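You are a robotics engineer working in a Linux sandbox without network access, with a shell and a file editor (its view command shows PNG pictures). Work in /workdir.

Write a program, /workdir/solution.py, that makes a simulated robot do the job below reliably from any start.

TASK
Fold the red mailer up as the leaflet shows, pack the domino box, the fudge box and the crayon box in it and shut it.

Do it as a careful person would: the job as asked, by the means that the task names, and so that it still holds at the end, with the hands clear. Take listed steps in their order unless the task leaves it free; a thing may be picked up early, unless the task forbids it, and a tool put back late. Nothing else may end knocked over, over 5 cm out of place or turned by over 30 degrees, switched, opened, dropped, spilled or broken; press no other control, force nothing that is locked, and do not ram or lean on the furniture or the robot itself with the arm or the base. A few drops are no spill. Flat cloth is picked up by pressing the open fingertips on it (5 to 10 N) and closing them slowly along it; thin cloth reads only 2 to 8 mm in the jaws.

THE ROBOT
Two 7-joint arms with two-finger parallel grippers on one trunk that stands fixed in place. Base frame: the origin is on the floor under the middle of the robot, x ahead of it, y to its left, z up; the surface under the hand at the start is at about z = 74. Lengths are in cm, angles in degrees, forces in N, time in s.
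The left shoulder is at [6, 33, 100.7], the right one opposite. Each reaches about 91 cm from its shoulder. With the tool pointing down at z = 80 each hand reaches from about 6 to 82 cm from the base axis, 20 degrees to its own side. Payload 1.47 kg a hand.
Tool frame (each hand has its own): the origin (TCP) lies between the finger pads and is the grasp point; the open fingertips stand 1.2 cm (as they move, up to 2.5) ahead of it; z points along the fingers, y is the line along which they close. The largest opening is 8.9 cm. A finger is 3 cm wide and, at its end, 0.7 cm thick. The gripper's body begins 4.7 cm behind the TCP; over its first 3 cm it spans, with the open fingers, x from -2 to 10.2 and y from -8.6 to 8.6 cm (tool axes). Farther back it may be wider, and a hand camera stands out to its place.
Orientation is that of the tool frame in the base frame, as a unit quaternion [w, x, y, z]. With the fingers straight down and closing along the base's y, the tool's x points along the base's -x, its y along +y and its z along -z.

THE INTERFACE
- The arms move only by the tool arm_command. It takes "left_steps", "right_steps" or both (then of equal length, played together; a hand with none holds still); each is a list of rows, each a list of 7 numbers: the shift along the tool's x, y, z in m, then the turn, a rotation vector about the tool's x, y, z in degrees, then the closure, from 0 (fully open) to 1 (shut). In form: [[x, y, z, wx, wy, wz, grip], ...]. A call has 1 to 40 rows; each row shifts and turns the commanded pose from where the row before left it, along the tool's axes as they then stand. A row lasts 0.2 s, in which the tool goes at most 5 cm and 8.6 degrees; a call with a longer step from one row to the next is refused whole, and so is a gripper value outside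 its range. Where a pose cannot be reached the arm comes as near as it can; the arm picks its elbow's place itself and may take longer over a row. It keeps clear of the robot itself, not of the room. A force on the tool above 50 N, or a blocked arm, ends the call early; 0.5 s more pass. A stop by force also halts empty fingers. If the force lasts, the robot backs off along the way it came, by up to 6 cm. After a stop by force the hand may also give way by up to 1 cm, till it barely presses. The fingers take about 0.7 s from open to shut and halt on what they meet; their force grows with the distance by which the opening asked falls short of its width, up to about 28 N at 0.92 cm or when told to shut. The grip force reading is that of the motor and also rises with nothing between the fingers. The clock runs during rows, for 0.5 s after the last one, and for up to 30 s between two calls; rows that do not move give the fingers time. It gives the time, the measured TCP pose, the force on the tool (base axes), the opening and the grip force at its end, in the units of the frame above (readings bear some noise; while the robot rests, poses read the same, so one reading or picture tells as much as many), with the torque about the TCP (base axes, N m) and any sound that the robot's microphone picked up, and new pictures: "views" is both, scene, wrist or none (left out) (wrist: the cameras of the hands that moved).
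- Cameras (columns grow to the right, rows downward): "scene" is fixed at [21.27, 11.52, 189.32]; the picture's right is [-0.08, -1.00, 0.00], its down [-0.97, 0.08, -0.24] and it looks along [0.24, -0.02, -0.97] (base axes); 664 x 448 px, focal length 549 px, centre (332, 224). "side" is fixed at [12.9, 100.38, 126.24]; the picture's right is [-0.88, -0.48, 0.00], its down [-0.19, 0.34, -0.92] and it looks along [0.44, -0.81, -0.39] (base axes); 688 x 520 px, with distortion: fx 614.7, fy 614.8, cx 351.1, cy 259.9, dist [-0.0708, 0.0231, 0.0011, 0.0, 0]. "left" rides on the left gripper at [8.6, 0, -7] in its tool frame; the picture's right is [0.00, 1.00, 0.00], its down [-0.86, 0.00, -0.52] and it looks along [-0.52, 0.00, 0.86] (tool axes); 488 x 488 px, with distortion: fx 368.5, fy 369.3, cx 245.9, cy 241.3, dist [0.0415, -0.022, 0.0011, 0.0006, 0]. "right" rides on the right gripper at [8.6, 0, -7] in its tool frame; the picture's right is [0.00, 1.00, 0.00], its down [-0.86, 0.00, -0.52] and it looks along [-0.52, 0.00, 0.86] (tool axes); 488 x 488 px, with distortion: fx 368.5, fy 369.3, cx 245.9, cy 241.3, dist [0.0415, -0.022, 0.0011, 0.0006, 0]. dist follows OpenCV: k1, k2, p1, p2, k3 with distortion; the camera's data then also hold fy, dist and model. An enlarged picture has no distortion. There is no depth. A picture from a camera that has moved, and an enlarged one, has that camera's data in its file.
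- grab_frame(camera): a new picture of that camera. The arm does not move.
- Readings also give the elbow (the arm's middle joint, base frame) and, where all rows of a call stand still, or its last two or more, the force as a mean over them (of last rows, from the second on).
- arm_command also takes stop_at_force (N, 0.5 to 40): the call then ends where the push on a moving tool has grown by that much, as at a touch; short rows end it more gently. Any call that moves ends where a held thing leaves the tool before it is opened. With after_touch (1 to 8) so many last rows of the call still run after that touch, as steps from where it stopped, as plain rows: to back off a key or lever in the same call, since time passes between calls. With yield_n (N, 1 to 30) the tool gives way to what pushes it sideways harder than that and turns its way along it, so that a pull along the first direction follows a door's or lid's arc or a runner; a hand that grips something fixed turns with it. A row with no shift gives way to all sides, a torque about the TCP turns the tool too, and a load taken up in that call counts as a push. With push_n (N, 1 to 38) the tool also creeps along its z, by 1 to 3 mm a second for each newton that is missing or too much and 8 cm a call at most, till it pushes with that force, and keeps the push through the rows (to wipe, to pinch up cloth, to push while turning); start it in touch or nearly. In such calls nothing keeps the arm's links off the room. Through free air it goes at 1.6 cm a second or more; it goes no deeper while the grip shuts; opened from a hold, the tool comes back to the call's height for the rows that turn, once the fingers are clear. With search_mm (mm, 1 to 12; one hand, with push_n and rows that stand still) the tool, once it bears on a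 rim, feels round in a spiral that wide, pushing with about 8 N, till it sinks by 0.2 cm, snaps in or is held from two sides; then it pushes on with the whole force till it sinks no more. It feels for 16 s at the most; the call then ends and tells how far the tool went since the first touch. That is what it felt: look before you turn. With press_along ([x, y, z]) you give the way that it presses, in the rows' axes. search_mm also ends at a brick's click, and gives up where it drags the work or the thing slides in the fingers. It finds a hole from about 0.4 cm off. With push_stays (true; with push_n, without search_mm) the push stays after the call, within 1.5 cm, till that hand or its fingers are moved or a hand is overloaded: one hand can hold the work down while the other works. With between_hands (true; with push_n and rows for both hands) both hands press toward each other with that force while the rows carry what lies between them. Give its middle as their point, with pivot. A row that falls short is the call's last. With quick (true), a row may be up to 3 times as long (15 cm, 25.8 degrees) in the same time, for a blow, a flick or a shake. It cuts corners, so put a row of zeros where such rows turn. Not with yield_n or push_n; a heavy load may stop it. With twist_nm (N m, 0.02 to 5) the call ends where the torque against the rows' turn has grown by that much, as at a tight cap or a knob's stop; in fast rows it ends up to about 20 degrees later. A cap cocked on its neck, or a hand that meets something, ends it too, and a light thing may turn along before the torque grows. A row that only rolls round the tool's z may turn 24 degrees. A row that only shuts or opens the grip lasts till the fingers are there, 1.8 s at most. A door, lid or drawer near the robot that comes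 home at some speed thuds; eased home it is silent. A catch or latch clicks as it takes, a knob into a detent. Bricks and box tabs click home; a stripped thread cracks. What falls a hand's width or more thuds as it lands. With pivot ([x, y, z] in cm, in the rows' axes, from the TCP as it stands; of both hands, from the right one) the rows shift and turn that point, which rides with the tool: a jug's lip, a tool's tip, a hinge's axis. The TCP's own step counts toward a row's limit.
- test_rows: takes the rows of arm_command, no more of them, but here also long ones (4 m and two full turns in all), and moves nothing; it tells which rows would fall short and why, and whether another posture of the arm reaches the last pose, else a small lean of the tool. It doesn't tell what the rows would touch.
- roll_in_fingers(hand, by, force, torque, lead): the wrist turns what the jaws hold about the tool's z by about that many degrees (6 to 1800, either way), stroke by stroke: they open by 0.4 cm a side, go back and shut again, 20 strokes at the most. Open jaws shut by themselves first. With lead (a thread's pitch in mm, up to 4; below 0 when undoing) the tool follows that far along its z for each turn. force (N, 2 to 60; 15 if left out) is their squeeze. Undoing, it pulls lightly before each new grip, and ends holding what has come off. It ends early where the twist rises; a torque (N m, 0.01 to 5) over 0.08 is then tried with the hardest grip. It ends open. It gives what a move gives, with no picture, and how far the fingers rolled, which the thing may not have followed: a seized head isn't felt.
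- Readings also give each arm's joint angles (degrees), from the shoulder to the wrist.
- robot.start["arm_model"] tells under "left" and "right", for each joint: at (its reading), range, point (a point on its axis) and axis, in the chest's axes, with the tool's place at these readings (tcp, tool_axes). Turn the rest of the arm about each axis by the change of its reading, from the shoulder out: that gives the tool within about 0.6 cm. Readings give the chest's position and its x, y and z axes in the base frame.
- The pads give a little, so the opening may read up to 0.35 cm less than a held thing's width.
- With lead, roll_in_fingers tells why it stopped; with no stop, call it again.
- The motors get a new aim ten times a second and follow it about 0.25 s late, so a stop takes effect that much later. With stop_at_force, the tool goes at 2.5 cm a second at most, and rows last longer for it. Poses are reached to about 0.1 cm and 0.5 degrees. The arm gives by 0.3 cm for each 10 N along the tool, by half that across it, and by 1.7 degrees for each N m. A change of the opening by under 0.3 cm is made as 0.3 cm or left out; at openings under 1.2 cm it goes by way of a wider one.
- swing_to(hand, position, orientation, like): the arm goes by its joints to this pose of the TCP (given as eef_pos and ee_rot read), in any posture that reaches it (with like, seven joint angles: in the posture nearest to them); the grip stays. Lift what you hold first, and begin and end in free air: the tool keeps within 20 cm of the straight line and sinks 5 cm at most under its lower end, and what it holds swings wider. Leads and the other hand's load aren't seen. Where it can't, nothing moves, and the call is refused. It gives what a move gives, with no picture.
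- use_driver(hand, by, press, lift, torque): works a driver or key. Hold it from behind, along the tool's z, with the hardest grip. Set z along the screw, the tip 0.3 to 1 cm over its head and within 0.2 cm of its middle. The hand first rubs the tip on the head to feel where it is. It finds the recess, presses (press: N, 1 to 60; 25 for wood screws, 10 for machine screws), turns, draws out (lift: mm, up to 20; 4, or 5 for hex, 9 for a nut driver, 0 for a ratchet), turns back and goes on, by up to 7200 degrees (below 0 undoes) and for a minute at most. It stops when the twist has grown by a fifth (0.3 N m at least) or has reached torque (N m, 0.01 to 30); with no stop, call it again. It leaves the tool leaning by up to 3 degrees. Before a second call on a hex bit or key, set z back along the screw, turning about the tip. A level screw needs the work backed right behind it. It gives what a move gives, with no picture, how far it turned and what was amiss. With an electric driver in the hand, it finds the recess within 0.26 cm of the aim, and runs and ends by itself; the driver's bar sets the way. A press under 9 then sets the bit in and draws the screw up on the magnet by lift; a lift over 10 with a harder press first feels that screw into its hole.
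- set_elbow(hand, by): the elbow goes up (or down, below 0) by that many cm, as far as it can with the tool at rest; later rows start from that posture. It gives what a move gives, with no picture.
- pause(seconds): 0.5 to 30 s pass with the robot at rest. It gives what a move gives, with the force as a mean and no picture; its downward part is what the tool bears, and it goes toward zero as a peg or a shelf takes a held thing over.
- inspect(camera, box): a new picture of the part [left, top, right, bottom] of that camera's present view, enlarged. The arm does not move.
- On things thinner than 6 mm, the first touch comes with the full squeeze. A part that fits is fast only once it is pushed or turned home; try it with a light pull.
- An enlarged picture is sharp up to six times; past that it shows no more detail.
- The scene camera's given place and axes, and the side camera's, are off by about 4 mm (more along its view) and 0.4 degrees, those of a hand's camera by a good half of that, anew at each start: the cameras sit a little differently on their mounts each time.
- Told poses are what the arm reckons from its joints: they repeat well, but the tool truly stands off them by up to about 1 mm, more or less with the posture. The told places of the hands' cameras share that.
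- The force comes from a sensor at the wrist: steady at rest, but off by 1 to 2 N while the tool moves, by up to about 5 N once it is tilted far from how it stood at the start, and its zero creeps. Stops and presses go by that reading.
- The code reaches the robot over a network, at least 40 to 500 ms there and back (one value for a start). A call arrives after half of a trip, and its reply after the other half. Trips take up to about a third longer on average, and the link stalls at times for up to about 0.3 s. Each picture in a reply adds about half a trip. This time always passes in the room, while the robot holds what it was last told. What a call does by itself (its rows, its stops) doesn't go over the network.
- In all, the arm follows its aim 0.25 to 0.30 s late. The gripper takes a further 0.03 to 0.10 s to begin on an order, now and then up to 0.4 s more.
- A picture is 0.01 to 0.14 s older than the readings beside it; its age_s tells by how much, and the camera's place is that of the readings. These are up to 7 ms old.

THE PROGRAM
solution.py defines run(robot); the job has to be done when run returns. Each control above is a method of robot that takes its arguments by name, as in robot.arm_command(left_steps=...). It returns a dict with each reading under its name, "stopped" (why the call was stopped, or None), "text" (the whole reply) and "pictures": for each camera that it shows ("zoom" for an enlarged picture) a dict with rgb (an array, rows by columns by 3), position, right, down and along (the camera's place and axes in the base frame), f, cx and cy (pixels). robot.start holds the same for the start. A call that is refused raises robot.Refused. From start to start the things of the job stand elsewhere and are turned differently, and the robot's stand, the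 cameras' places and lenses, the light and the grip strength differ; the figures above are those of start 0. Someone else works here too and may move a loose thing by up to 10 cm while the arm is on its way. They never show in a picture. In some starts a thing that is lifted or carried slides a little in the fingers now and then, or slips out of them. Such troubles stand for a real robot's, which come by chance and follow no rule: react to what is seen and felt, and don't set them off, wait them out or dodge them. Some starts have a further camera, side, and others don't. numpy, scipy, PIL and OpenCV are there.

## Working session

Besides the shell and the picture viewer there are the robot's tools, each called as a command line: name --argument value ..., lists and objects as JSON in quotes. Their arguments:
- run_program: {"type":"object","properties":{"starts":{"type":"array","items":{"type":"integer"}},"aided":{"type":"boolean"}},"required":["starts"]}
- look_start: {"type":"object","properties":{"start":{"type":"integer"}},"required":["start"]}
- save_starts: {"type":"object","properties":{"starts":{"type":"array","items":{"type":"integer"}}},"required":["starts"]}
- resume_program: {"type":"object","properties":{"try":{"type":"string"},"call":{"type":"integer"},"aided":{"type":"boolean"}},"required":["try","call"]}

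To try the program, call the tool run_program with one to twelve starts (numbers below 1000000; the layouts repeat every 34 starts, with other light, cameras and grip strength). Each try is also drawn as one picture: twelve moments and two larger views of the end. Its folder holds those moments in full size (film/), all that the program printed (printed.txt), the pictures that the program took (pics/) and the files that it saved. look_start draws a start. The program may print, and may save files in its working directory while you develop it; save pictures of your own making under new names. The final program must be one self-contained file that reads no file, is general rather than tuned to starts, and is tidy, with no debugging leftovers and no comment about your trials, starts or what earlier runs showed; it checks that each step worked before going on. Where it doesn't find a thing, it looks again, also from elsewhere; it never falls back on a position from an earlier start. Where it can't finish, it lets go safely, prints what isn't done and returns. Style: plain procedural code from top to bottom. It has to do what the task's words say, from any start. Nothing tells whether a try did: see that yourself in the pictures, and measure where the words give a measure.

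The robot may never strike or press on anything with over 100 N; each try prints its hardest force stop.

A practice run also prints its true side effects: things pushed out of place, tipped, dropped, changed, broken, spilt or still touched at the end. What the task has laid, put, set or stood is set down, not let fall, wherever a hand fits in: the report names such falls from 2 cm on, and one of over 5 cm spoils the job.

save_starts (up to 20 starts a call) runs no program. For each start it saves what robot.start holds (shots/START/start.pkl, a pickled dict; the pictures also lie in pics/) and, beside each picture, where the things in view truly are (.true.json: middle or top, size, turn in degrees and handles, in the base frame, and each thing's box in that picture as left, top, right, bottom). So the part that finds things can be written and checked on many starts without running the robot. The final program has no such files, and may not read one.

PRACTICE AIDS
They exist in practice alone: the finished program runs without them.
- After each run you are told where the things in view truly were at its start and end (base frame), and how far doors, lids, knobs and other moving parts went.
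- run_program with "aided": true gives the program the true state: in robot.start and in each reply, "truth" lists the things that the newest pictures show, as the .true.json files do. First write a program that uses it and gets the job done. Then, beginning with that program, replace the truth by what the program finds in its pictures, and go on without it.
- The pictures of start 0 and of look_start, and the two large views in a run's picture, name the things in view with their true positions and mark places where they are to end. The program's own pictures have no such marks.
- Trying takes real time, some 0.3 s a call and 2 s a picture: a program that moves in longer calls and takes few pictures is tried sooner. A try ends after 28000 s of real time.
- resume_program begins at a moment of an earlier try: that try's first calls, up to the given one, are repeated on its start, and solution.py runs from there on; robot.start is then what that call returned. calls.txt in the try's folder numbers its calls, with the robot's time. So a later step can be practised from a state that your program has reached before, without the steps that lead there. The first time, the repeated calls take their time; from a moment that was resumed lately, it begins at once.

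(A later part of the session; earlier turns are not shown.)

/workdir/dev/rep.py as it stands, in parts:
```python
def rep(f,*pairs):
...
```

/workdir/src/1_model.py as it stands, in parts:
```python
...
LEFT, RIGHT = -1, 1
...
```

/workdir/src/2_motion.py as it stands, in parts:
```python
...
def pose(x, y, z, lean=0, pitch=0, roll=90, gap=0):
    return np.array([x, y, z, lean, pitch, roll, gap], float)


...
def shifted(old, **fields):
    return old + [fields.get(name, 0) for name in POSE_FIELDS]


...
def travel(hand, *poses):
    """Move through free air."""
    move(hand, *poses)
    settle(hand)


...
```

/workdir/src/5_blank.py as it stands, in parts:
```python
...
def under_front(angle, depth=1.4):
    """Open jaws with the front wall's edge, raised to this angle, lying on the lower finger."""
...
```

```bash
cd /workdir && cat src/4_boxes.py src/5_blank.py
```

```text
# ---------------------------------------------------------------- handling the boxes

def clear_of_mailer(hand, at, place):
    """Whether the open gripper stays off the folded mailer."""
    if not job.folds or np.linalg.norm(place[:2] - job.mailer[:2]) > 30:
        return True
    position, axes = tcp_of(hand, at, place)
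    points = np.vstack([along_edges(solid) for solid in mailer_solids(job.mailer, job.folds)])
    x, y, z = ((points - position) @ axes).T
    in_fingers = (abs(x) < 2.5) & (abs(y) < np.minimum(9, at[6] / 2 + 3 - 0.8 * z))
    in_body = (z < -4.5) & (x > -4.5) & (x < 11) & (abs(y) < 5.5)
    return not (in_fingers | in_body).any()


def plan_grasp(name, boxes, hands=tuple(SIDE)):
    """The plainest grasp across a box's width that is in reach and clear of other things."""
    width = BOXES[name][1]
    others = np.vstack([to_base(along_edges(box_outline(other), 0.5), place)
                        for other, place in boxes.items() if other != name] + [[[0, 0]]])
    best = None
    for lean, skew, pitch, offset, hand, flip in itertools.product(
            (0, 15, 25, 35, 45, 52), (0, -12, 12, -24, 24), (0, -6, 6), (0, -2.5, 2.5),
            hands, (0, 180)):
        yaw = wrapped(boxes[name][2] + flip + skew, FACING - 70 * hand)
        wrist_turn = abs(yaw - FACING + 70 * hand)
        detour = lean / 10 + abs(skew) / 6 + abs(pitch) / 2 + abs(offset)
        cost = detour + wrist_turn / 200 + abs(boxes[name][1] + 33 * hand) / 60
        if wrist_turn > 115 or (best and cost > best.cost):
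            continue
        place = np.append(to_base(np.array([offset, 0]), boxes[name]), yaw)
        z = 0.4 + 1.4 * sin(lean) + (width / 2 + 0.6) * abs(sin(pitch))
        grip = pose(0, 0, z, lean, pitch, 90, width)
        beside = np.abs(from_base(others, place))
        gap = min([8.5, *(2 * (beside[beside[:, 0] < 2.2 + lean / 30, 1] - 1.6))])
        reach = min(spare_reach(hand, drawn_back(grip, distance), place) for distance in (0, 22))
        cost += 3 * max(0, 2 - reach)
        if (reach > 0.4 and gap > (width + 3 * abs(sin(skew))) / cos(skew) + 1.2
                and (not best or cost < best.cost)
                and clear_of_mailer(hand, with_jaws(grip, gap), place)):
            best = SimpleNamespace(name=name, hand=hand, place=place, grip=grip, cost=cost,
                                   opened=with_jaws(grip, gap), upright=detour == 0)
    return best


def holds(grasp):
    """Whether the jaws stand at the box's width; a slanted grasp may leave it a little askew."""
    extra = reading(grasp.hand, "finger_gap") - BOXES[grasp.name][1]
    return -0.55 < extra < (0.35 if grasp.upright else 1.1)


def pick_up(grasp, boxes):
    """Take a close look at a box and grip it. Returns the grasp made, or None if it failed."""
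    name, hand = grasp.name, grasp.hand
    job.place = grasp.place
    travel(hand, drawn_back(grasp.opened, 22), drawn_back(grasp.opened, 10))
    seen = find_boxes(hand_picture(hand), [name])
    if seen and np.linalg.norm(seen[name][:2] - boxes[name][:2]) < 4:
        grasp = plan_grasp(name, {**boxes, **seen}, [hand])
        if grasp:
            job.place = grasp.place
            move(hand, drawn_back(grasp.opened, 5))
            if not move(hand, grasp.opened, step=0.5, touch=8):
                set_jaws(hand, BOXES[name][1] - 1.2)
                if holds(grasp):
                    return grasp
            let_go(hand, grasp.opened[6])
    park(hand)
    return None


def set_down(grasp, place):
    """Carry a held box to a place on the table, just above the other boxes, and let go of it."""
    hand = grasp.hand
    resting = with_jaws(grasp.grip, job.gap[hand])
    carried = shifted(resting, z=2.5)
    move(hand, changed(aimed(hand), z=carried[2]), step=1)
    if holds(grasp):
        move_hands([hand], [(place, carried)], step=2)
    if holds(grasp):
        move(hand, resting, step=0.4, touch=6)
    let_go(hand, BOXES[grasp.name][1] + 2)
    park(hand)


def free_spot(grasp, view, busy):
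    """Where the hand can put a box so that it is out of the way and easy to take again."""
    points, hand = map_points(), grasp.hand
    others = sum((drawn([box_outline(name)], place) for name, place in view.boxes.items()
                  if name != grasp.name), np.zeros(MAP_SHAPE))
    blocked = np.float32((view.room < 2.5) | (distance_from(busy) < 1.5)
                         | (distance_from(others) < 5))
    stretch = np.linalg.norm(points - shoulder(hand)[:2], axis=-1)
    handy = (stretch > 30) & (stretch < 63) & (points[..., 1] * hand < -12)
    score = (np.minimum(view.room, 8) - 0.3 * np.linalg.norm(points - (50, -40 * hand), axis=-1)
             - 1e3 * ~handy)
    outline = box_outline(grasp.name) + [from_base(view.boxes[grasp.name][:2], grasp.place)[0], 0]
    yaws = [FACING - 90 * hand, FACING]
    value, spot = best_place([score - 1e4 * mean_under(blocked, stencil([outline], yaw, 10))
                              for yaw in yaws], yaws)
    require(value > -500, f"there is no room to put the {grasp.name} aside")
    return spot


def put_aside(names, view, busy):
    """Move the easiest of the named boxes to a free spot."""
    grasps = [grasp for grasp in (plan_grasp(name, view.boxes) for name in names) if grasp]
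    require(grasps, f"the {names[0]} is out of reach")
    grasp = min(grasps, key=lambda candidate: candidate.cost)
    free_spot(grasp, view, busy)
    grasp = pick_up(grasp, view.boxes)
    if grasp:
        set_down(grasp, free_spot(grasp, view, busy))


def work_area(place):
    """The part of the table over which the hands pass low while they fold the mailer."""
    return drawn([rectangle(-31, 31, -14, 13), rectangle(-17, 24, 13, 31)], place)


# ---------------------------------------------------------------- laying the blank ready

def plan_route(view):
    """The blank's way to the table's edge, turning where there is room, and where to fold it."""
    points = map_points()
    blocked = np.float32((view.clearance < 2.5)
                         | (points[..., 0] < max(ROBOT_STAND_X, view.edge - MOST_OVERHANG)))

    def nearest_free(shape, wish):
        cost = np.linalg.norm(points - wish, axis=-1) + 1e4 * mean_under(blocked, shape)
        return points.reshape(-1, 2)[cost.argmin()]

    work_place = np.append(nearest_free(stencil(BLANK, FACING, 30), BEST_WORK_PLACE), FACING)
    start = np.append(job.mailer[:2], wrapped(job.mailer[2], FACING))
    middle = np.array([0.0, 5.0])
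    yaws = np.linspace(start[2], FACING, int(abs(start[2] - FACING) / 4) + 2)
    swept = np.max([stencil([panel - middle for panel in BLANK], yaw, 26) for yaw in yaws], axis=0)
    centre = nearest_free(swept, np.clip(to_base(middle, start), (0, -10), (52, 10)))
    turn = [np.append(centre - to_base(middle, (0, 0, yaw)), yaw) for yaw in yaws]
    end = (view.edge + HALF_DEPTH + FRONT_HEIGHT - OVERHANG, work_place[1], FACING)
    route = np.vstack([np.linspace(start, turn[0], 8), turn, np.linspace(turn[-1], end, 8)])
    return route, work_place


def in_corner(end, gap, lean):
    """A finger that skims the table in the corner between a side flap and the ear at this end.

    Open jaws push best, with the outer finger's pad, while the inner one stays above the card.
    """
    x, z = (12.85 - gap / 2, (gap / 2 + 0.3) * sin(lean)) if gap else (13.4, -0.4 * sin(lean))
    return pose(x, 6.95 * end, 0.11 + z, lean, roll=0, gap=gap)


def plan_stroke(route):
    """The part of the route that one hold can cover, and the two fingers' poses for it.

    The fingers stand in opposite corners. Those corners are alike after half a turn, which
    serves while the blank points away from the robot.
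    """
    to_go = route[:, 2] - FACING
    if abs(to_go[0]) > 94:
        route = route[np.abs(to_go) > 84] - [0, 0, 180 * np.sign(to_go[0])]
    diagonal = -1 if route[:, 2].mean() > FACING else 1
    fingers = []
    for hand in SIDE:
        options = [in_corner(diagonal * hand, *jaws) for jaws in ((5, 5), (8.5, 3), (0, -20))]
        options = [at for at in options if all(
            spare_reach(hand, shifted(at, x=1.2, y=1.2 * diagonal * hand, z=6), place) > 1
            for place in route)]
        require(options, "the mailer is out of reach")
        fingers.append(options[0])
    return route, fingers


def slide_blank(route):
    """Push the blank along the route with two fingers. Tells whether they got to its end."""
    stroke, fingers = plan_stroke(route)
    trim = np.zeros(2)

    def cage(place, out=0.0, up=0.0):
        return (place, *(shifted(at, x=out, y=out * np.sign(at[1]), z=up + extra)
                         for at, extra in zip(fingers, trim.clip(-0.18, 0.18))))

    def too_high_by():
        return np.array([measured(hand)[2] - at[2] for hand, at in zip(SIDE, fingers)])

    job.place = stroke[0]
    for hand, at in zip(SIDE, cage(job.place, 1.2, 6)[1:]):
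        travel(hand, at)
    if not is_still_at(route[0]):
        return False
    move_hands(SIDE, [cage(job.place, 1.2, 0.7)], step=1.5)
    trim -= too_high_by() - 0.7
    move_hands(SIDE, [cage(job.place, 1.2)], step=0.1)
    if not is_still_at(route[0]):
        return False
    move_hands(SIDE, [cage(job.place)], step=0.4)
    for stretch in np.array_split(stroke, 5):
        trim -= 0.5 * too_high_by()
        move_hands(SIDE, [cage(place) for place in stretch], step=0.9)
    move_hands(SIDE, [cage(job.place, 0.6, 0.1), cage(job.place, 1.2, 6)], step=1.5)
    return len(stroke) == len(route)


def under_front(angle, depth=1.4):
    """Open jaws with the front wall's edge, raised to this angle, lying on the lower finger."""
    tilt = min(37, 90 - angle)
    y = -HALF_DEPTH - FRONT_HEIGHT * cos(angle) - CARD / 2 * sin(angle)
    z = CARD / 2 + FRONT_HEIGHT * sin(angle) - CARD / 2 * cos(angle)
    return pose(3.5, y + depth * sin(tilt) + 3 * cos(tilt),
                z - depth * cos(tilt) + 3 * sin(tilt), pitch=-tilt, gap=6)


def lay_blank_ready():
    """Make room, then pin the flat blank at the table's edge with its front wall overhanging."""
    require(any(calibrate_scene_camera() for _ in range(3)), "the cameras disagree on the mailer")
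    for _ in range(14):
        view = survey(list(BOXES))
        view.boxes.update(search_with_hands([name for name in BOXES if name not in view.boxes]))
        route, job.work_place = plan_route(view)
        swept = distance_from(sum(drawn(BLANK, place) for place in route)) < 2
        busy = np.float32(swept) + work_area(job.work_place)
        in_the_way = [name for name, place in view.boxes.items()
                      if (drawn([box_outline(name)], place) * busy).any()]
        if in_the_way:
            put_aside(in_the_way, view, busy)
        elif slide_blank(route):
            travel(RIGHT, shifted(under_front(0), x=10, y=-2, z=9),
                   shifted(under_front(0), y=-1.6, z=6))
            hold_down(LEFT, pose(3, -1, 0, lean=40, roll=0), 0.7)
            if track_mailer() and np.all(np.abs(job.place - route[-1]) < (1, 2, 3.5)):
                return
    raise RuntimeError("the blank doesn't get to the table's edge")
```

```bash
cd /workdir && cat src/6_fold.py src/7_run.py; cat dev/build.sh dev/suffix.py
```

```text
# ---------------------------------------------------------------- folding
# A crease springs back by half of its largest fold, so each one is folded well past its angle.

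def follow_mailer(*creases):
    require(track_mailer(*creases) or track_mailer(*creases), "the mailer isn't as it should be")


def on_front(angle, gap=0, floor_tilt=0):
    """The jaws round the foot of the front wall; the floor may be tilted about its back edge."""
    y = HALF_DEPTH - 2 * HALF_DEPTH * cos(floor_tilt) - 2 * cos(angle)
    z = CARD / 2 + 2 * HALF_DEPTH * sin(floor_tilt) + 2 * sin(angle)
    return pose(3.5, y, z, pitch=angle - 90, gap=gap)


def raise_front():
    """Scoop the overhanging front wall up, grip it and take the blank to the work place."""
    move(RIGHT, shifted(under_front(0), y=-1.6, z=-0.2), shifted(under_front(0), z=-0.2), step=1)
    move(RIGHT, *map(under_front, range(5, 61, 5)), step=0.6)
    move(RIGHT, under_front(60, depth=5.2), on_front(60, gap=3), on_front(60), step=0.7)
    pinch(RIGHT, "front wall", bear_down=-0.15)
    nudge(LEFT, z=2.5)
    move_hands(SIDE, [(job.work_place, *map(aimed, SIDE))], step=1)
    job.folds["front"] = 60
    follow_mailer()


def behind_lid(angle, x=3.5):
    """The closed fingers against the back of the lid, which levers the back wall to this angle."""
    off = 3.1 * max(0, cos(angle)) + 1.6 * sin(angle) + 0.5 * max(0, -cos(angle))
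    return pose(x, HALF_DEPTH + 20 * cos(angle) + off * sin(angle),
                CARD / 2 + 20 * sin(angle) - off * cos(angle), lean=55, roll=0)


def raise_back():
    """Start the back crease by tilting the floor, overfold the front wall, then the back wall."""
    tilted = [on_front(60 + 0.7 * tilt, floor_tilt=tilt) for tilt in range(0, 66, 5)]
    hold_down(LEFT, pose(4, 7, 0, lean=45, pitch=10, roll=0), 0.5)
    move(RIGHT, *tilted, *tilted[:5:-1], step=0.8)
    move(LEFT, shifted(aimed(LEFT), z=2), pose(22, 10, 11, lean=45, pitch=10, roll=0))
    move(RIGHT, *tilted[5::-1], step=1)
    move(RIGHT, *map(on_front, [*range(65, 136, 5), 135, 135, *range(130, 84, -5)]))
    job.folds.update(front=85, back=22)
    job.springy = {"back": LOOSE}
    follow_mailer()
    require(job.folds["back"] > 13, "the back wall stays flat")

    hold_down(LEFT, pose(15, 0, 0, lean=40, roll=0), 0.7)
    move(RIGHT, on_front(80))
    let_go(RIGHT, 2.5)
    travel(RIGHT, pose(16, 0, 16, lean=30, roll=45), shifted(behind_lid(14, x=16), y=1, z=8))
    move(RIGHT, behind_lid(14, x=10), behind_lid(14), step=2)
    move(RIGHT, *map(behind_lid, range(16, 143, 2)), step=1.5)
    move(RIGHT, *map(behind_lid, range(140, 47, -4)), step=1.5)
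    travel(RIGHT, behind_lid(48, x=18), pose(20, 0, 18, lean=45, gap=6))
    job.folds.update(front=65, back=60)
    follow_mailer("front")
    require(job.folds["back"] > 45, "the back wall doesn't stay up")


def fold_ears(hand):
    """Push the front and the back ear of one side round, nearly flat against their walls."""
    front = [pose(x, y, 4, lean=30) for x, y in (
        (12.8, -7.8), (12.8, -6), (12.2, -4.2), (10.8, -2.3), (9, -1.4), (7.2, -1.8), (5.8, -2.9),
        (5.5, -3.7))]
    travel(hand, pose(18, -8, 12, lean=30), front[0])
    move(hand, *front, step=0.7)
    move(hand, *front[:3:-1], pose(12, -2, 4, lean=30), step=0.5)

    # The back ear is pushed at its foot, or it would drag the back wall past upright.
    back = [pose(x, y, z, 65, pitch) for x, y, z, pitch in (
        (12.2, 8.4, 2.2, 12), (12.1, 6, 2.2, 12), (11.5, 4.2, 2.2, 12), (10.1, 2.3, 2.4, 4),
        (8.3, 1.6, 3, 0), (6.5, 1.8, 3, 0), (4.8, 3, 2.3, 0), (4.2, 4.1, 2, 0))]
    travel(hand, pose(18, 0, 6, lean=65), pose(17, 8.4, 4, lean=65))
    move(hand, *back, step=0.7)
    move(hand, pose(5, 2.9, 2.5, lean=65), back[5], back[4], pose(13, 2, 4, lean=65), step=0.5)
    move(hand, pose(20, 0, 10, lean=55))
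    job.folds.update({f"{SIDE[hand]} front ear": 88, f"{SIDE[hand]} back ear": 87})


def grip_front_wall():
    hold = pose(2.2, -5.32, 5, lean=45, pitch=-2, gap=1.5)
    move(RIGHT, pose(7, -6.5, 11, lean=45, gap=6), changed(hold, y=-6.5, gap=6))
    move(RIGHT, hold, step=0.3)
    pinch(RIGHT, "front wall")
    job.folds["front"] = 88


def astride_ears(z, gap):
    return pose(8, 0.6, z, pitch=-32, roll=180, gap=gap)


def take_over_front_wall(gap):
    """With its jaws round the left ears, the left hand holds the front wall up by its palm."""
    move(LEFT, with_jaws(astride_ears(3.2, 3), gap), step=1)
    require(move(LEFT, with_jaws(astride_ears(1.3, 3), gap), step=0.15, touch=5),
            "the palm doesn't come to rest on the front wall")
    nudge(LEFT, z=-0.3)
    let_go(RIGHT)
    travel(RIGHT, pose(22, -2, 17, lean=45))


def fold_all_ears():
    grip_front_wall()
    nudge(LEFT, step=3, z=8)
    follow_mailer()
    fold_ears(LEFT)
    follow_mailer()
    travel(LEFT, pose(14, -3, 14, lean=20, pitch=-15), pose(11, -3, 14, 0, -25, 180, 3),
           drawn_back(astride_ears(3.2, 3), 7))
    take_over_front_wall(3)
    pinch(LEFT, "left front ear", bear_down=0.1)
    follow_mailer()
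    fold_ears(RIGHT)


def catch_back_ear():
    """Push the back wall upright, so that its left ear joins the front one in the jaws."""
    for gap in (3, 4.5, 6):
        travel(RIGHT, pose(20, -3, 18, lean=45, gap=6))
        follow_mailer()
        grip_front_wall()
        set_jaws(LEFT, gap)
        take_over_front_wall(gap)
        travel(RIGHT, behind_lid(40, x=18), behind_lid(40))
        move(RIGHT, *map(behind_lid, range(44, 89, 2)))
        pinch(LEFT, "left ears", bear_down=0.1)
        move(RIGHT, behind_lid(80), behind_lid(80, x=18))
        travel(RIGHT, pose(22, 0, 16, lean=45))
        job.folds["back"] = 88
        follow_mailer()
        if job.folds["back"] > 73:
            job.folds["back"], job.springy = 89, {"back": HELD}
            return
    raise RuntimeError("the back wall doesn't stay upright")


def start_side_crease(hand):
    """Pin a side flap while the other hand tips the mailer over it, so that it stays raised."""
    holder = -hand
    rest = aimed(holder)
    crease = np.array([-HALF_WIDTH, 0, CARD / 2])
    arc = []
    for angle in range(0, 46, 5):
        turn = Rotation.from_euler("y", -angle, degrees=True).as_matrix()
        arc.append(pose(*(crease + turn @ (rest[:3] + (0, 0, 0.3) - crease)),
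                        *tool_angles(turn @ tool_axes(rest), rest[5]), rest[6]))
    hold_down(hand, pose(13.5, -2.2, 0, lean=60), 0.3)
    move(holder, *arc, *arc[:4:-1], step=1.5)
    move(hand, shifted(aimed(hand), z=1.5), pose(28, -2.2, 8, lean=60))
    move(holder, *arc[4::-1], rest)
    job.folds[f"{SIDE[hand]} outer"] = 17


def close_side(hand):
    """Raise a side flap, roll it over the ears and push its tab home in the floor."""
    def steep(x, z, gap, y=0.3, roll=180):
        return pose(x, y, z, pitch=-14, roll=roll, gap=gap)

    def beside_flap(angle):
        roll, gap = np.interp(angle, (30, 75), (150, 180)), np.interp(angle, (30, 75), (0, 4.5))
        half = 1.5 * sin(roll) - (gap / 2 + 1.35) * cos(roll)
        z = max(2.2, 15 * sin(angle) - 2.35)
        return steep(HALF_WIDTH + 15 * cos(angle) + half, z, gap, roll=roll)

    def inner_finger_at(x, z, gap):
        return steep(x + 0.6 + gap / 2, z, gap)

    def astride(z, gap):
        return steep(min(8, 8.9 - gap / 2), z, gap, y=0.8)

    travel(hand, changed(beside_flap(0), x=27, z=10), changed(beside_flap(0), x=27))
    move(hand, *map(beside_flap, range(15, 91, 5)))
    move(hand, *(inner_finger_at(HALF_WIDTH - 4.8 * sin(angle) + 0.15 * cos(angle),
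                                 7.8 + 4.8 * cos(angle) + 0.15 * sin(angle), 4.5 + angle / 90)
                 for angle in range(10, 91, 10)))
    move(hand, inner_finger_at(3.6, 6, 5.2), inner_finger_at(4, 4.2, 4.5), astride(2.6, 3.8),
         step=0.5)
    clicks = job.clicks
    for _ in range(3):
        move(hand, astride(1.7, 3.8), step=0.5)
        move(hand, astride(0.5, 3.8), step=0.15)  # the palm creases the wall's top
        move(hand, astride(2.7, 3.8), astride(2.7, 2.6), step=0.4)
        for _ in range(5):
            if set_jaws(hand, 0) < 1.15:
                break
            set_jaws(hand, 2.6)
        move(hand, astride(2.7, 1.3))
        if job.clicks == clicks:
            move(hand, astride(3.7, 1.3))
            move(hand, astride(3.7, 0.5))
            move(hand, astride(1.7, 0.5), step=0.15, touch=25)
            move(hand, astride(measured(hand)[2], 0.5))
        set_jaws(hand, 3)
        if job.clicks > clicks:
            break
    let_go(hand)
    move(hand, steep(7.65, 10, 0, y=0), steep(7.65, 8.5, 0, y=0))
    move(hand, steep(7.65, 7.25, 0, y=0), step=0.15)
    move(hand, steep(7.65, 10, 0, y=0))
    require(job.clicks > clicks, f"the {SIDE[hand]} wall's tab doesn't click home")
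    job.folds.update({f"{SIDE[hand]} {panel}": 90 for panel in ("outer", "top", "inner")})


def close_right_side():
    start_side_crease(RIGHT)
    catch_back_ear()
    close_side(RIGHT)


def close_left_side():
    hold = pose(8, 0.3, 3.6, pitch=-14, roll=180, gap=4)
    move(RIGHT, changed(hold, z=10))
    move(RIGHT, hold, step=1.5)
    pinch(RIGHT, "right wall")
    let_go(LEFT)
    travel(LEFT, pose(18, -2, 16, 0, -14, 180), pose(22, -2.2, 12, lean=60))
    start_side_crease(LEFT)
    travel(LEFT, pose(36, -2, 16, lean=15, pitch=-14, roll=120))
    track_mailer()
    close_side(LEFT)


def fold_wing(hand):
    """Turn a wing in with one finger, then squeeze it flat against the upright lid."""
    def finger_at(x, y, gap):
        return pose(x, y + gap / 2, 11.2, lean=65, gap=gap)

    turn = [finger_at(7.75 + 4.6 * cos(angle), HALF_DEPTH - 4.6 * sin(angle) + 0.75 * cos(angle), 5)
            for angle in range(0, 91, 15)]
    squeeze = [finger_at(7.75 + 4.6 * cos(angle), HALF_DEPTH - 4.6 * sin(angle),
                         0.9 + 4.6 * sin(angle)) for angle in range(100, 161, 15)]
    travel(hand, pose(20, -2, 14, *aimed(hand)[3:]), pose(22, 0, 14, lean=45, gap=5))
    track_mailer()
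    travel(hand, finger_at(18, 8, 5), finger_at(12.3, 8, 5))
    move(hand, *turn, *squeeze, step=0.6)
    move(hand, changed(squeeze[-1], y=5, gap=0), step=0.2)
    require(set_jaws(hand, 0) > 0.5, f"the fingers missed the {SIDE[hand]} wing")
    move(hand, *squeeze[::-1], turn[-1], step=0.4)
    move(hand, changed(turn[-1], x=18))
    job.folds[f"{SIDE[hand]} wing"] = 90


def fold_wings():
    fold_wing(LEFT)
    let_go(RIGHT)
    travel(RIGHT, changed(aimed(RIGHT), x=20, z=14))
    follow_mailer()
    hold = pose(2.9, -5.2, 4.1, roll=-90, gap=4)
    travel(LEFT, pose(16, -8, 16, gap=4), changed(hold, x=16, y=-8, z=16),
           changed(hold, y=-7, z=13), changed(hold, z=9.5))
    move(LEFT, hold, step=1.5)
    pinch(LEFT, "front wall")
    fold_wing(RIGHT)


def crease_tuck():
    """Grip the tuck flap and bend the lid back under it, which also opens the way for packing."""
    def on_tuck(share, along=3.4, gap=0):
        lid, flap = -85 * share, 20 * share
        return pose(3, HALF_DEPTH - LID_LENGTH * sin(lid) - along * sin(flap),
                    LID_HINGE_Z + LID_LENGTH * cos(lid) + along * cos(flap), 25, -flap, 90, gap)

    travel(RIGHT, pose(16, 5, 28, lean=25, gap=5), on_tuck(0, along=10, gap=5))
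    move(RIGHT, on_tuck(0, gap=5), step=1.5)
    pinch(RIGHT, "tuck flap", bear_down=-0.2)
    move(RIGHT, *map(on_tuck, np.linspace(0, 1, 18)), step=1)
    move(RIGHT, *map(on_tuck, np.linspace(1, 0.6, 8)), step=1)
    let_go(RIGHT, 4)
    travel(RIGHT, pose(26, 5, 28, gap=4))
    let_go(LEFT)
    travel(LEFT, pose(24, -6, 18, roll=-90, gap=3))
    job.folds.update(front=89.5, back=89.5, lid=-41, tuck=51)
    job.springy = {}
    park(LEFT, RIGHT)
    follow_mailer()
    seen = fit_mailer(scene_picture(job.place, 25), job.place, "lid")
    require(seen and seen.folds["lid"] < -20, "the lid doesn't stay back")
    job.mailer = job.place


# ---------------------------------------------------------------- packing and shutting

def lower_into_mailer(grasp, layer):
    """Set a held box down on what the mailer holds already. Tells whether it got there."""
    hand = grasp.hand
    above = pose(0, -0.1, 9.2, gap=job.gap[hand])
    way_in = [changed(above, x=26, y=-6, z=3), changed(above, x=19, y=-4, z=3),
              changed(above, x=16.5, y=-4), changed(above, y=-4), above]
    rest = grasp.grip[2] + CARD + layer * BOX_HEIGHT
    nudge(hand, z=2.5)
    job.place = job.mailer
    move(hand, way_in[0], step=2)
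    if holds(grasp) and track_mailer():
        move(hand, *way_in[1:], changed(above, z=rest + 3), step=2.5)
        if holds(grasp):
            move(hand, changed(above, z=rest - 0.6), step=0.3, touch=5)
        if holds(grasp) and measured(hand)[2] < rest + 2.6:
            set_jaws(hand, BOXES[grasp.name][1] + 0.5)
            way_out = changed(aimed(hand), z=12)
            move(hand, way_out, changed(way_out, y=-5), changed(way_out, x=24, y=-5), step=2)
            return True
        move(hand, *way_in[::-1], step=2)
    set_down(grasp, grasp.place)
    return False


def seen_inside(name):
    """Whether the box's colour shows in the mailer's opening, as when it has slipped in."""
    job.place = job.mailer
    travel(RIGHT, pose(20, -8, 24, roll=180), pose(0, -2, 24, pitch=15, roll=180))
    picture = hand_picture(RIGHT)
    park(RIGHT)
    colour = from_above(picture, colour_masks(picture), 3)[BOXES[name][2]]
    return colour[drawn([rectangle(-7, 7, -5, 5)], job.mailer) > 0].mean() > 0.08


def pack_box(name):
    """Put one box in the mailer. One that can't be taken from straight above is moved first."""
    layer = list(BOXES).index(name)
    for _ in range(7):
        view = survey(list(BOXES)[layer:])
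        if name not in view.boxes:
            if seen_inside(name):
                return
            view.boxes.update(search_with_hands([name]))
            require(name in view.boxes, f"the {name} can't be found")
        grasp = plan_grasp(name, view.boxes)
        if grasp and grasp.upright:
            grasp = pick_up(grasp, view.boxes)
            if grasp and lower_into_mailer(grasp, layer):
                return
        else:
            put_aside([name] if grasp else list(view.boxes), view, work_area(job.mailer))
    raise RuntimeError(f"the {name} doesn't go in")


def over_ridge(lid, tuck):
    """One fingertip on the tuck flap and the other on the lid, for these angles of the two."""
    flap = lid + tuck
    ridge = np.array([HALF_DEPTH - LID_LENGTH * sin(lid), LID_HINGE_Z + LID_LENGTH * cos(lid)])
    first = (ridge + 4 * np.array([-sin(flap), cos(flap)])
             + CARD / 2 * np.array([cos(flap), sin(flap)])
             + (np.interp(flap, (75, 105), (0.6, 0)), 0))
    on_lid = ridge + 4.7 * np.array([sin(lid), -cos(lid)]) + CARD / 2 * np.array([cos(lid), sin(lid)])
    span = on_lid - first if lid >= 40 else np.array([5, np.interp(lid, (0, 25), (1.3, 0))])
    return pose(1, *(first + span / 2 + (0, 0.3)), 15, -bearing(span), 90, np.linalg.norm(span))


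def brace_mailer():
    """Push the left wall a little, to be sure where it is, then bear down on its narrow top."""
    beside = pose(8.66, 0.3, 5.5, lean=70, roll=0)
    above = changed(beside, x=7.9, y=-1, z=10)
    job.place = np.append(to_base(np.array([0.6, 0]), job.place), job.place[2])
    travel(LEFT, changed(above, x=20, y=-3, z=14), shifted(beside, x=2.5))
    move(LEFT, beside, step=0.3)
    move(LEFT, shifted(beside, x=0.6), changed(above, x=9.3), above, step=1.5)
    move(LEFT, changed(above, z=7.4), step=0.2)
    require(measured(LEFT)[2] > 7.65, "the finger missed the left wall's top")


def looks_shut():
    """Whether, seen from its side, no card stands out of the shut mailer's outline."""
    job.folds.update(lid=90, tuck=90)
    job.springy = {}
    travel(RIGHT, pose(16, 0, 12, lean=65, gap=FULL_GAP))
    picture = hand_picture(RIGHT)
    seen = fit_mailer(picture, job.place)
    if not seen:
        return False
    patches = cv2.connectedComponents(np.uint8(colour_masks(picture)["red"]))[1]
    card = np.argwhere(patches == np.bincount(patches[patches > 0]).argmax())[:, ::-1]
    beyond = outside_by(picture, card, mailer_solids(seen.place, seen.folds))
    return np.mean(beyond * pixel_size_at(picture, seen.place) > 1) < 0.01


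def shut_lid():
    """Steady the mailer with one hand; with the other steer the tuck flap in and press the lid."""
    def pressing(lid):
        return pose(0, HALF_DEPTH - 6 * sin(lid) - 2.85, LID_HINGE_Z + 6 * cos(lid) - 0.63,
                    pitch=-15, gap=6)

    survey([])
    job.place = job.mailer
    follow_mailer()
    brace_mailer()
    lid = min(job.folds["lid"], 45) - 12
    path = [over_ridge(angle, np.interp(angle, np.maximum((-50, -20, 0, 25, 40), lid),
                                        (52, 60, 72, 95, 116)))
            for angle in np.linspace(lid - 1, 60, 30)]
    travel(RIGHT, changed(path[0], x=22, z=24), changed(path[0], x=16), path[0])
    move(RIGHT, *path, step=0.6)
    move(RIGHT, *map(pressing, (66, 75, 85, 90, 92)), step=0.3)
    nudge(RIGHT, step=0.5, z=6)
    nudge(LEFT, z=5)
    park(LEFT)
    if not looks_shut():
        job.folds.update(lid=45, tuck=55)
        job.springy = {"lid": LOOSE}
        raise RuntimeError("the lid has sprung open again")


# What is done, by which function, and how often it may be tried.
STEPS = [("laying the blank ready", lay_blank_ready, 3),
         ("raising the front wall", raise_front, 1),
         ("raising the back wall", raise_back, 1),
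         ("folding the ears in", fold_all_ears, 1),
         ("closing the right wall", close_right_side, 1),
         ("closing the left wall", close_left_side, 1),
         ("folding the lid's wings", fold_wings, 1),
         ("folding the tuck flap", crease_tuck, 1),
         *((f"packing the {name}", partial(pack_box, name), 2) for name in BOXES),
         ("shutting the lid", shut_lid, 2)]


def begin(robot):
    job.robot, job.reply = robot, robot.start
    job.place = np.array([*BEST_WORK_PLACE, FACING])
    job.aim = {hand: measured_tcp(hand) for hand in SIDE}
    job.gap = {hand: reading(hand, "finger_gap") for hand in SIDE}
    job.roll = {hand: 180 * hand + FACING for hand in SIDE}
    job.folds, job.springy = {}, {}
    job.clicks = 0


def withdraw():
    """Let go of whatever is held and take the hands clear."""
    def release(hand):
        if aimed(hand)[2] < 25:
            let_go(hand, min(FULL_GAP, reading(hand, "finger_gap") + 1.5))

    for hand in sorted(SIDE, key=lambda hand: -aimed(hand)[0]):
        for action in (release, park):
            try:
                action(hand)
            except (RuntimeError, job.robot.Refused) as trouble:
                print(f"The {SIDE[hand]} hand is hindered: {trouble}")


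def attempt(name, step):
    try:
        step()
    except (RuntimeError, job.robot.Refused) as trouble:
        print(f"Trouble while {name}: {trouble}.")
        withdraw()
        return False
    return True


def run(robot):
    begin(robot)
    for number, (name, step, tries) in enumerate(STEPS):
        if not any(attempt(name, step) for _ in range(tries)):
            print("Not done:", ", ".join(left[0] for left in STEPS[number:]))
            return
    withdraw()
    print("The mailer is folded, packed and shut.")
#!/bin/bash
# build.sh final | build.sh [UNTIL] [RUN CKNUM]
cd /workdir
cat src/[1-9]_*.py > solution.py
if [ "$1" != final ]; then
cat dev/suffix.py >> solution.py
echo "_UNTIL=${1:-99}" >> solution.py
if [ -n "$2" ]; then echo "_FROM=$3;_CK='$(base64 -w0 runs/$2*/ck_$3.pkl)'" >> solution.py; grep " CK $3 " runs/$2*/log.txt; else echo "_FROM=0;_CK=None" >> solution.py; fi
fi
python3 -m py_compile solution.py


# ======== DEV
import pickle as _pk, base64 as _b64, sys as _sys, traceback as _tb
np.set_printoptions(precision=1,suppress=True,linewidth=200)
_D={'n':0,'T':{},'A':{}}
_AB={'front wall':'F','back wall':'B','lid':'L','tuck flap':'T','right front ear':'rfe','left front ear':'lfe','right back ear':'rbe','left back ear':'lbe','right outer wall':'rO','right wall top':'rT','right inner wall':'rI','left outer wall':'lO','left wall top':'lT','left inner wall':'lI','right lid wing':'rW','left lid wing':'lW'}
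_LOG=open('log.txt','w',buffering=1)
def _log(*a): print(_D['n'],*a,file=_LOG)
def _where():
    return '>'.join('%s:%d'%(f.name[:12],f.lineno) for f in [f for f in _tb.extract_stack() if 'solution' in f.filename and f.name[0] not in '_<' and f.name not in('run','move','move_hands','travel','nudge','swing','follow_mailer','set_jaws','settle','track_mailer','scene_picture')][-2:])
def _true_place():
    T=_D['T'];m=T.get('red mailer')
    if not m: return None
    yaw=m['yaw'];a,b=T.get('red mailer right outer wall'),T.get('red mailer left outer wall')
    if a and b: yaw=bearing(np.subtract(a['pivot'],b['pivot']))
    return np.array([*m['centre'][:2],yaw])
def _state():
    T=_D['T'];s='';p=_true_place()
    if p is not None:
        d=from_base(p[:2],job.place);y=wrapped(2*(p[2]-job.place[2]))/2;t=T['red mailer']['tilt']
        if (np.abs(d).max()>.15 or abs(y)>.9 or t) and np.abs(d).max()<12: s='M%s %.0f t%s '%(d,y,t)
    A={a:T['red mailer '+n]['now'] for n,a in _AB.items() if 'red mailer '+n in T}
    ch={k:v for k,v in A.items() if abs(v-_D['A'].get(k,0))>1.4};_D['A'].update(ch)
    return s+' '.join('%s%.0f'%kv for kv in ch.items())
class _Robot:
    def __init__(s,r): s._r=r;s.start=r.start;s.Refused=r.Refused
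    def __getattr__(s,name):
        def _f(**kw):
            try: r=getattr(s._r,name)(**kw)
            except s.Refused as e: _log('REFUSED',name,_where(),e);raise
            _D['n']+=1
            if r.get('truth'): _D['T']={t['name']:t for t in r['truth']}
            if name in('arm_command','swing_to'):
                job.reply=r;hs=[h for h in SIDE if SIDE[h]+'_steps' in kw or kw.get('hand')==SIDE[h]]
                _D['last']=(hs,name,[l[:150] for l in r['text'].split('\n') if (not l.startswith(('left','right','t:','chest','stops so')) or 'reach' in l)])
            return r
        return _f
def _line():
    hs,name,extra=_D['last']
    _log(_where(),'SW'*(name=='swing_to'),*['|%s%s g%.1f F%s%s'%(SIDE[h][0],measured(h)[:3] if measured(h)[2]>.45 else measured(h)[:3].round(2).tolist(),measured(h)[6],np.round(np.array(reading(h,'wrist_force'))@yaw_matrix(job.place[2])*[h,1,1]).astype(int),
        ' J%s'%np.round(reading(h,'joint angles')).astype(int) if np.abs(reading(h,'joint angles')).max()>165 else '') for h in hs],_state(),*extra)
def _wrap(name,after):
    f=globals()[name]
    def _g(*a,**k):
        r=None
        try: r=f(*a,**k);return r
        finally: after(r,*a,**k)
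    globals()[name]=_g
_wrap('move_hands',lambda r,*a,**k:_line());_wrap('swing',lambda r,*a,**k:_line())
def _fo(r,picture,pixels,solids_at,guess,leeway):
    if r is None: return
    p=_true_place();e=''
    if p is not None and np.linalg.norm(p[:2]-r[0][:2])<6: e='err%s %.1f'%(from_base(r[0][:2],p).round(2).tolist(),wrapped(r[0][2]-p[2]))
    _log('  fit',r[0],'len%.0f sh%.2f'%r[1:],e)
_wrap('fit_outline',_fo)
def _fb(r,picture,names):
    if names and r is not None: _log('  boxes',*['%s%s%s'%(n[0],p,'err%s'%np.r_[p[:2]-_D['T'][n]['centre'][:2],wrapped(2*(p[2]-_D['T'][n]['yaw']))/2] if n in _D['T'] else '') for n,p in r.items()],'MISSING'*(len(r)<len(names)))
_wrap('find_boxes',_fb)
_wrap('plan_route',lambda r,view:r and _log('  route edge %.1f'%view.edge,r[0][[0,8,-9,-1]].tolist().__class__ and r[0][[0,8,-9,-1]].ravel(),'work',r[1]))
def _req(r,c,t):
    if not c: _log('FAIL',t)
_wrap('require',_req)
def _stage(i,f):
    def _g():
        if i>=_UNTIL: _sys.exit(0)
        _log('=====',getattr(f,'__name__','pack'));f()
        d={k:v for k,v in vars(job).items() if k not in('robot','reply')}
        d['scene']=dict(d['scene'],rgb=np.zeros(d['scene']['rgb'].shape[:2]+(0,)))
        _pk.dump((d,_D['n'],_D['A']),open('ck_%d.pkl'%(i+1),'wb'));_log('CK',i+1,'t',job.reply.get('t'))
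    return _g
_begin=begin
def begin(robot):
    _begin(_Robot(robot))
    if _CK: d,_D['n'],_D['A']=_pk.loads(_b64.b64decode(_CK));vars(job).update(d)
    STEPS[:]=[(n,_stage(i,f),k) for i,(n,f,k) in enumerate(STEPS)][_FROM:]
```

```bash
cd /workdir && cat dev/rep.py && python3 - <<'E'
import sys; sys.path.insert(0,'dev')
from rep import rep
rep(5,'''            travel(RIGHT, shifted(under_front(0), x=10, y=-2, z=9),
                   shifted(under_front(0), y=-1.6, z=6))
''','''            travel(LEFT, pose(12, 2, 6, lean=40, roll=0))
            travel(RIGHT, shifted(under_front(0), y=-1.6, z=6))
''')
E
dev/build.sh; cat dev/end.py
```

```text
def rep(f,*pairs):
    import glob
    f=glob.glob('/workdir/src/%d_*'%f)[0] if isinstance(f,int) else f
    s=open(f).read()
    for a,b in zip(pairs[::2],pairs[1::2]):
        if isinstance(a,tuple):
            i=s.index(a[0]);j=s.index(a[1],i);s=s[:i]+b+s[j:]
        else:
            assert a in s,a
            s=s.replace(a,b)
    open(f,'w').write(s)
import pickle,glob,sys,re
for d in sorted(glob.glob('/workdir/runs/%03d_*'%int(sys.argv[1]))):
    L=open(d+'/log.txt').read();ck=re.findall(r' CK (\d+)',L)
    A=pickle.load(open(d+'/ck_%s.pkl'%ck[-1],'rb'))[2] if ck else {}
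    print(d[14:],'CK',ck[-1:],' '.join('%s%.0f'%(k,A.get(k,0)) for k in 'L T rW lW rT rI lT lI'.split()),'regrips',len(re.findall(r'keep_walls_u:\d+>grip_ears',L))//8,'slides',len(set(re.findall(r'(\d+) lay_blank_re:\d+>hold_down',L)))//2,'picks',len(re.findall(r'pick_up:\d+ .* g[345]\.',L)),[l[:90] for l in L.split('\n') if 'FAIL' in l or 'REFUSED' in l])
```

run_program --starts '[14,8,27,6]' --aided true

```text
start 14: the program ran to its end; ended at 381 s after 177 calls; force stops 0; side effects: none; picture: runs/064_start14/film.png
truly, at the start (base frame, cm): red mailer middle [56.9, 15.1, 74.1], turned -86.0 degrees; domino box middle [53.3, -19.6, 74.8], turned -50.0 degrees; red mailer inside top [57.3, 15.1, 74.3], turned -86.0 degrees; fudge box middle [69.5, 33.0, 74.8], turned 17.0 degrees; crayon box middle [77.7, -13.9, 74.8], turned 155.0 degrees; red mailer left front ear middle [47.6, 24.7, 74.1], turned to -0.0 degrees (shut 90.0, open 0.0); red mailer left outer wall middle [56.1, 27.0, 74.1], turned to -0.0 degrees (shut 90.0, open 0.0); red mailer front wall middle [48.2, 14.5, 74.1], turned to 0.0 degrees (shut 90.0, open 0.0); red mailer left wall top middle [55.8, 31.0, 74.1], turned to 0.0 degrees (shut 90.0, open 0.0); red mailer left inner wall middle [55.5, 34.9, 74.1], turned to 0.0 degrees (shut 90.0, open 0.0); red mailer left back ear middle [64.8, 25.9, 74.1], turned to 0.0 degrees (shut 90.0, open 0.0); red mailer right front ear middle [49.0, 4.2, 74.1], turned to -0.0 degrees (shut 90.0, open 0.0); red mailer back wall middle [65.7, 15.7, 74.1], turned to -0.0 degrees (shut 90.0, open 0.0); red mailer right outer wall middle [57.7, 3.1, 74.1], turned to -0.0 degrees (shut 90.0, open 0.0); red mailer left lid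 wing middle [73.5, 26.1, 74.1], turned to 0.0 degrees (shut 90.0, open 0.0); red mailer right back ear middle [66.2, 5.4, 74.1], turned to 0.0 degrees (shut 90.0, open 0.0)
truly, at the end (base frame, cm): red mailer middle [50.7, 1.6, 77.1], turned -77.0 degrees; domino box middle [50.3, -38.5, 74.8], turned -3.0 degrees; red mailer inside top [51.1, 1.7, 77.0], turned -77.0 degrees; fudge box middle [50.2, 44.0, 74.8], turned 0.0 degrees; crayon box middle [63.5, -40.0, 74.8], turned -90.0 degrees
truly, parts that move: red mailer left front ear turns from 90 (shut) to 0 (open) degrees: -0 at the start, -0.4 to 172 on the way, 89.8 at the end; red mailer left outer wall turns from 90 (shut) to 0 (open) degrees: -0 at the start, -0.3 to 2.5 on the way, 0.3 at the end; red mailer front wall turns from 90 (shut) to 0 (open) degrees: 0 at the start, 0 to 89.3 on the way, 63.5 at the end; red mailer left wall top turns from 90 (shut) to 0 (open) degrees: 0 at the start, 0 to 2.3 on the way, 0.2 at the end; red mailer left inner wall turns from 90 (shut) to 0 (open) degrees: 0 at the start, -0.2 to 0 on the way, -0.1 at the end; red mailer left back ear turns from 90 (shut) to 0 (open) degrees: 0 at the start, -1.2 to 162.6 on the way, 82.8 at the end; red mailer right front ear turns from 90 (shut) to 0 (open) degrees: -0 at the start, -0.3 to 67.3 on the way, 32.5 at the end; red mailer back wall turns from 90 (shut) to 0 (open) degrees: -0 at the start, -0 to 91 on the way, 34.3 at the end
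Trouble while closing the right wall: the mailer isn't as it should be.
Not done: closing the right wall, closing the left wall, folding the lid's wings, folding the tuck flap, packing the domino box, packing the fudge box, packing the crayon box, shutting the lid

start 8: the program ran to its end; ended at 727 s after 322 calls; force stops 0; side effects: none; picture: runs/064_start8/film.png
truly, at the start (base frame, cm): red mailer middle [50.3, 11.3, 74.1], turned -127.0 degrees; domino box middle [40.3, -27.3, 74.8], turned -20.0 degrees; red mailer inside top [50.6, 11.0, 74.3], turned -127.0 degrees; fudge box middle [46.4, 42.7, 74.8], turned 2.0 degrees; crayon box middle [63.4, -20.0, 74.8], turned 34.0 degrees; red mailer front wall middle [43.3, 16.6, 74.1], turned to -0.0 degrees (shut 90.0, open 0.0); red mailer left front ear middle [49.6, 24.7, 74.1], turned to -0.0 degrees (shut 90.0, open 0.0); red mailer right front ear middle [37.2, 8.4, 74.1], turned to -0.0 degrees (shut 90.0, open 0.0); red mailer left outer wall middle [57.5, 20.8, 74.1], turned to -0.0 degrees (shut 90.0, open 0.0); red mailer left wall top middle [60.0, 24.0, 74.1], turned to 0.0 degrees (shut 90.0, open 0.0); red mailer right outer wall middle [43.0, 1.7, 74.1], turned to -0.0 degrees (shut 90.0, open 0.0); red mailer right inner wall middle [38.2, -4.5, 74.1], turned to 0.0 degrees (shut 90.0, open 0.0); red mailer left inner wall middle [62.3, 27.1, 74.1], turned to 0.0 degrees (shut 90.0, open 0.0); red mailer back wall middle [57.3, 5.9, 74.1], turned to -0.0 degrees (shut 90.0, open 0.0); red mailer right wall top middle [40.6, -1.4, 74.1], turned to 0.0 degrees (shut 90.0, open 0.0); red mailer right back ear middle [50.9, -2.1, 74.1], turned to 0.0 degrees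 (shut 90.0, open 0.0)
truly, at the end (base frame, cm): red mailer middle [49.1, -1.1, 74.1], turned -90.0 degrees; domino box middle [49.2, -0.8, 75.1], turned 90.0 degrees; red mailer inside top [49.5, -1.1, 74.3], turned -90.0 degrees; fudge box middle [49.3, -1.1, 76.7], turned -90.0 degrees; crayon box middle [49.3, -0.9, 78.3], turned 89.0 degrees
truly, parts that move: red mailer front wall turns from 90 (shut) to 0 (open) degrees: -0 at the start, -0 to 90.5 on the way, 89.3 at the end; red mailer left front ear turns from 90 (shut) to 0 (open) degrees: -0 at the start, -0.2 to 172 on the way, 89.5 at the end; red mailer right front ear turns from 90 (shut) to 0 (open) degrees: -0 at the start, -0.2 to 172 on the way, 89.5 at the end; red mailer left outer wall turns from 90 (shut) to 0 (open) degrees: -0 at the start, -0.1 to 90.3 on the way, 89.6 at the end; red mailer left wall top turns from 90 (shut) to 0 (open) degrees: 0 at the start, 0 to 99.2 on the way, 90 at the end; red mailer right outer wall turns from 90 (shut) to 0 (open) degrees: -0 at the start, -0.1 to 90.1 on the way, 89.6 at the end; red mailer right inner wall turns from 90 (shut) to 0 (open) degrees: 0 at the start, 0 to 100 on the way, 89.6 at the end; red mailer left inner wall turns from 90 (shut) to 0 (open) degrees: 0 at the start, -0.1 to 98.9 on the way, 89.4 at the end
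The mailer is folded, packed and shut.

start 27: the program ran to its end; ended at 762 s after 315 calls; force stops 0; side effects: none; picture: runs/064_start27/film.png
truly, at the start (base frame, cm): red mailer middle [55.9, 8.4, 74.1], turned -88.0 degrees; domino box middle [54.0, -32.3, 74.8], turned -5.0 degrees; red mailer inside top [56.3, 8.4, 74.3], turned -88.0 degrees; fudge box middle [66.6, 36.1, 74.8], turned -144.0 degrees; crayon box middle [71.4, -13.2, 74.8], turned -159.0 degrees; red mailer left front ear middle [46.9, 18.4, 74.1], turned to -0.0 degrees (shut 90.0, open 0.0); red mailer left wall top middle [55.4, 24.4, 74.1], turned to 0.0 degrees (shut 90.0, open 0.0); red mailer left outer wall middle [55.5, 20.4, 74.1], turned to -0.0 degrees (shut 90.0, open 0.0); red mailer front wall middle [47.1, 8.1, 74.1], turned to 0.0 degrees (shut 90.0, open 0.0); red mailer left inner wall middle [55.3, 28.3, 74.1], turned to 0.0 degrees (shut 90.0, open 0.0); red mailer right inner wall middle [56.4, -11.5, 74.1], turned to 0.0 degrees (shut 90.0, open 0.0); red mailer right front ear middle [47.5, -2.1, 74.1], turned to -0.0 degrees (shut 90.0, open 0.0); red mailer right wall top middle [56.3, -7.6, 74.1], turned to 0.0 degrees (shut 90.0, open 0.0); red mailer right outer wall middle [56.2, -3.6, 74.1], turned to -0.0 degrees (shut 90.0, open 0.0); red mailer left back ear middle [64.2, 18.9, 74.1], turned to 0.0 degrees (shut 90.0, open 0.0); red mailer back wall middle [64.7, 8.6, 74.1], turned to -0.0 degrees (shut 90.0, open 0.0)
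truly, at the end (base frame, cm): red mailer middle [49.7, -1.3, 74.1], turned -86.0 degrees; domino box middle [49.8, -1.4, 75.1], turned 94.0 degrees; red mailer inside top [50.1, -1.3, 74.3], turned -86.0 degrees; fudge box middle [49.9, -1.2, 76.7], turned 94.0 degrees; crayon box middle [49.9, -1.6, 78.3], turned -86.0 degrees
truly, parts that move: red mailer left front ear turns from 90 (shut) to 0 (open) degrees: -0 at the start, -0.4 to 172 on the way, 89.5 at the end; red mailer left wall top turns from 90 (shut) to 0 (open) degrees: 0 at the start, 0 to 99.3 on the way, 89.6 at the end; red mailer left outer wall turns from 90 (shut) to 0 (open) degrees: -0 at the start, -0.1 to 90.4 on the way, 89.6 at the end; red mailer front wall turns from 90 (shut) to 0 (open) degrees: 0 at the start, 0 to 90.6 on the way, 89.4 at the end; red mailer left inner wall turns from 90 (shut) to 0 (open) degrees: 0 at the start, -0.1 to 99.5 on the way, 89.8 at the end; red mailer right inner wall turns from 90 (shut) to 0 (open) degrees: 0 at the start, 0 to 99.5 on the way, 87.2 at the end; red mailer right front ear turns from 90 (shut) to 0 (open) degrees: -0 at the start, -0.4 to 172 on the way, 89.5 at the end; red mailer right wall top turns from 90 (shut) to 0 (open) degrees: 0 at the start, 0 to 99.2 on the way, 92.3 at the end
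The mailer is folded, packed and shut.

start 6: the program ran to its end; ended at 430 s after 185 calls; force stops 0; side effects: none; picture: runs/064_start6/film.png
truly, at the start (base frame, cm): red mailer middle [47.5, 8.1, 74.1], turned -173.0 degrees; domino box middle [37.3, -28.5, 74.8], turned 163.0 degrees; red mailer inside top [47.5, 7.7, 74.3], turned -173.0 degrees; fudge box middle [63.0, 40.0, 74.8], turned -162.0 degrees; crayon box middle [70.6, -17.3, 74.8], turned 61.0 degrees; red mailer front wall middle [46.4, 16.8, 74.1], turned to 0.0 degrees (shut 90.0, open 0.0); red mailer left front ear middle [56.6, 17.9, 74.1], turned to -0.0 degrees (shut 90.0, open 0.0); red mailer right front ear middle [36.2, 15.5, 74.1], turned to -0.0 degrees (shut 90.0, open 0.0); red mailer right lid wing middle [39.7, -10.3, 74.1], turned to 0.0 degrees (shut 90.0, open 0.0); red mailer right back ear middle [38.3, -1.7, 74.1], turned to 0.0 degrees (shut 90.0, open 0.0); red mailer left outer wall middle [59.4, 9.5, 74.1], turned to -0.0 degrees (shut 90.0, open 0.0); red mailer lid middle [49.5, -9.3, 74.1], turned to -0.0 degrees (shut 90.0, open 0.0); red mailer right outer wall middle [35.5, 6.7, 74.1], turned to -0.0 degrees (shut 90.0, open 0.0); red mailer tuck flap middle [50.5, -17.5, 74.1], turned to -0.0 degrees (shut 90.0, open 0.0); red mailer left wall top middle [63.3, 9.9, 74.1], turned to 0.0 degrees (shut 90.0, open 0.0); red mailer back wall middle [48.5, -0.7, 74.1], turned to -0.0 degrees (shut 90.0, open 0.0)
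truly, at the end (base frame, cm): red mailer middle [50.4, 1.4, 76.9], turned -77.0 degrees; domino box middle [50.1, -40.0, 74.8], turned 180.0 degrees; red mailer inside top [50.8, 1.5, 76.8], turned -77.0 degrees; fudge box middle [63.0, 40.0, 74.8], turned -162.0 degrees; crayon box middle [37.0, -39.9, 74.8], turned 90.0 degrees
truly, parts that move: red mailer front wall turns from 90 (shut) to 0 (open) degrees: 0 at the start, 0 to 88.9 on the way, 62.1 at the end; red mailer left front ear turns from 90 (shut) to 0 (open) degrees: -0 at the start, -0.1 to 172 on the way, 90.8 at the end; red mailer right front ear turns from 90 (shut) to 0 (open) degrees: -0 at the start, -0.1 to 65.7 on the way, 30.9 at the end; red mailer right lid wing turns from 90 (shut) to 0 (open) degrees: 0 at the start, 0 to 0 on the way, 0 at the end; red mailer right back ear turns from 90 (shut) to 0 (open) degrees: 0 at the start, -0.9 to 7.4 on the way, 1.3 at the end; red mailer left outer wall turns from 90 (shut) to 0 (open) degrees: -0 at the start, -0.3 to 2.4 on the way, 0.2 at the end; red mailer lid turns from 90 (shut) to 0 (open) degrees: -0 at the start, -1 to 10.5 on the way, -1 at the end; red mailer right outer wall turns from 90 (shut) to 0 (open) degrees: -0 at the start, -0.1 to 8.9 on the way, 0 at the end
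Trouble while closing the right wall: the mailer isn't as it should be.
Not done: closing the right wall, closing the left wall, folding the lid's wings, folding the tuck flap, packing the domino box, packing the fudge box, packing the crayon box, shutting the lid
```

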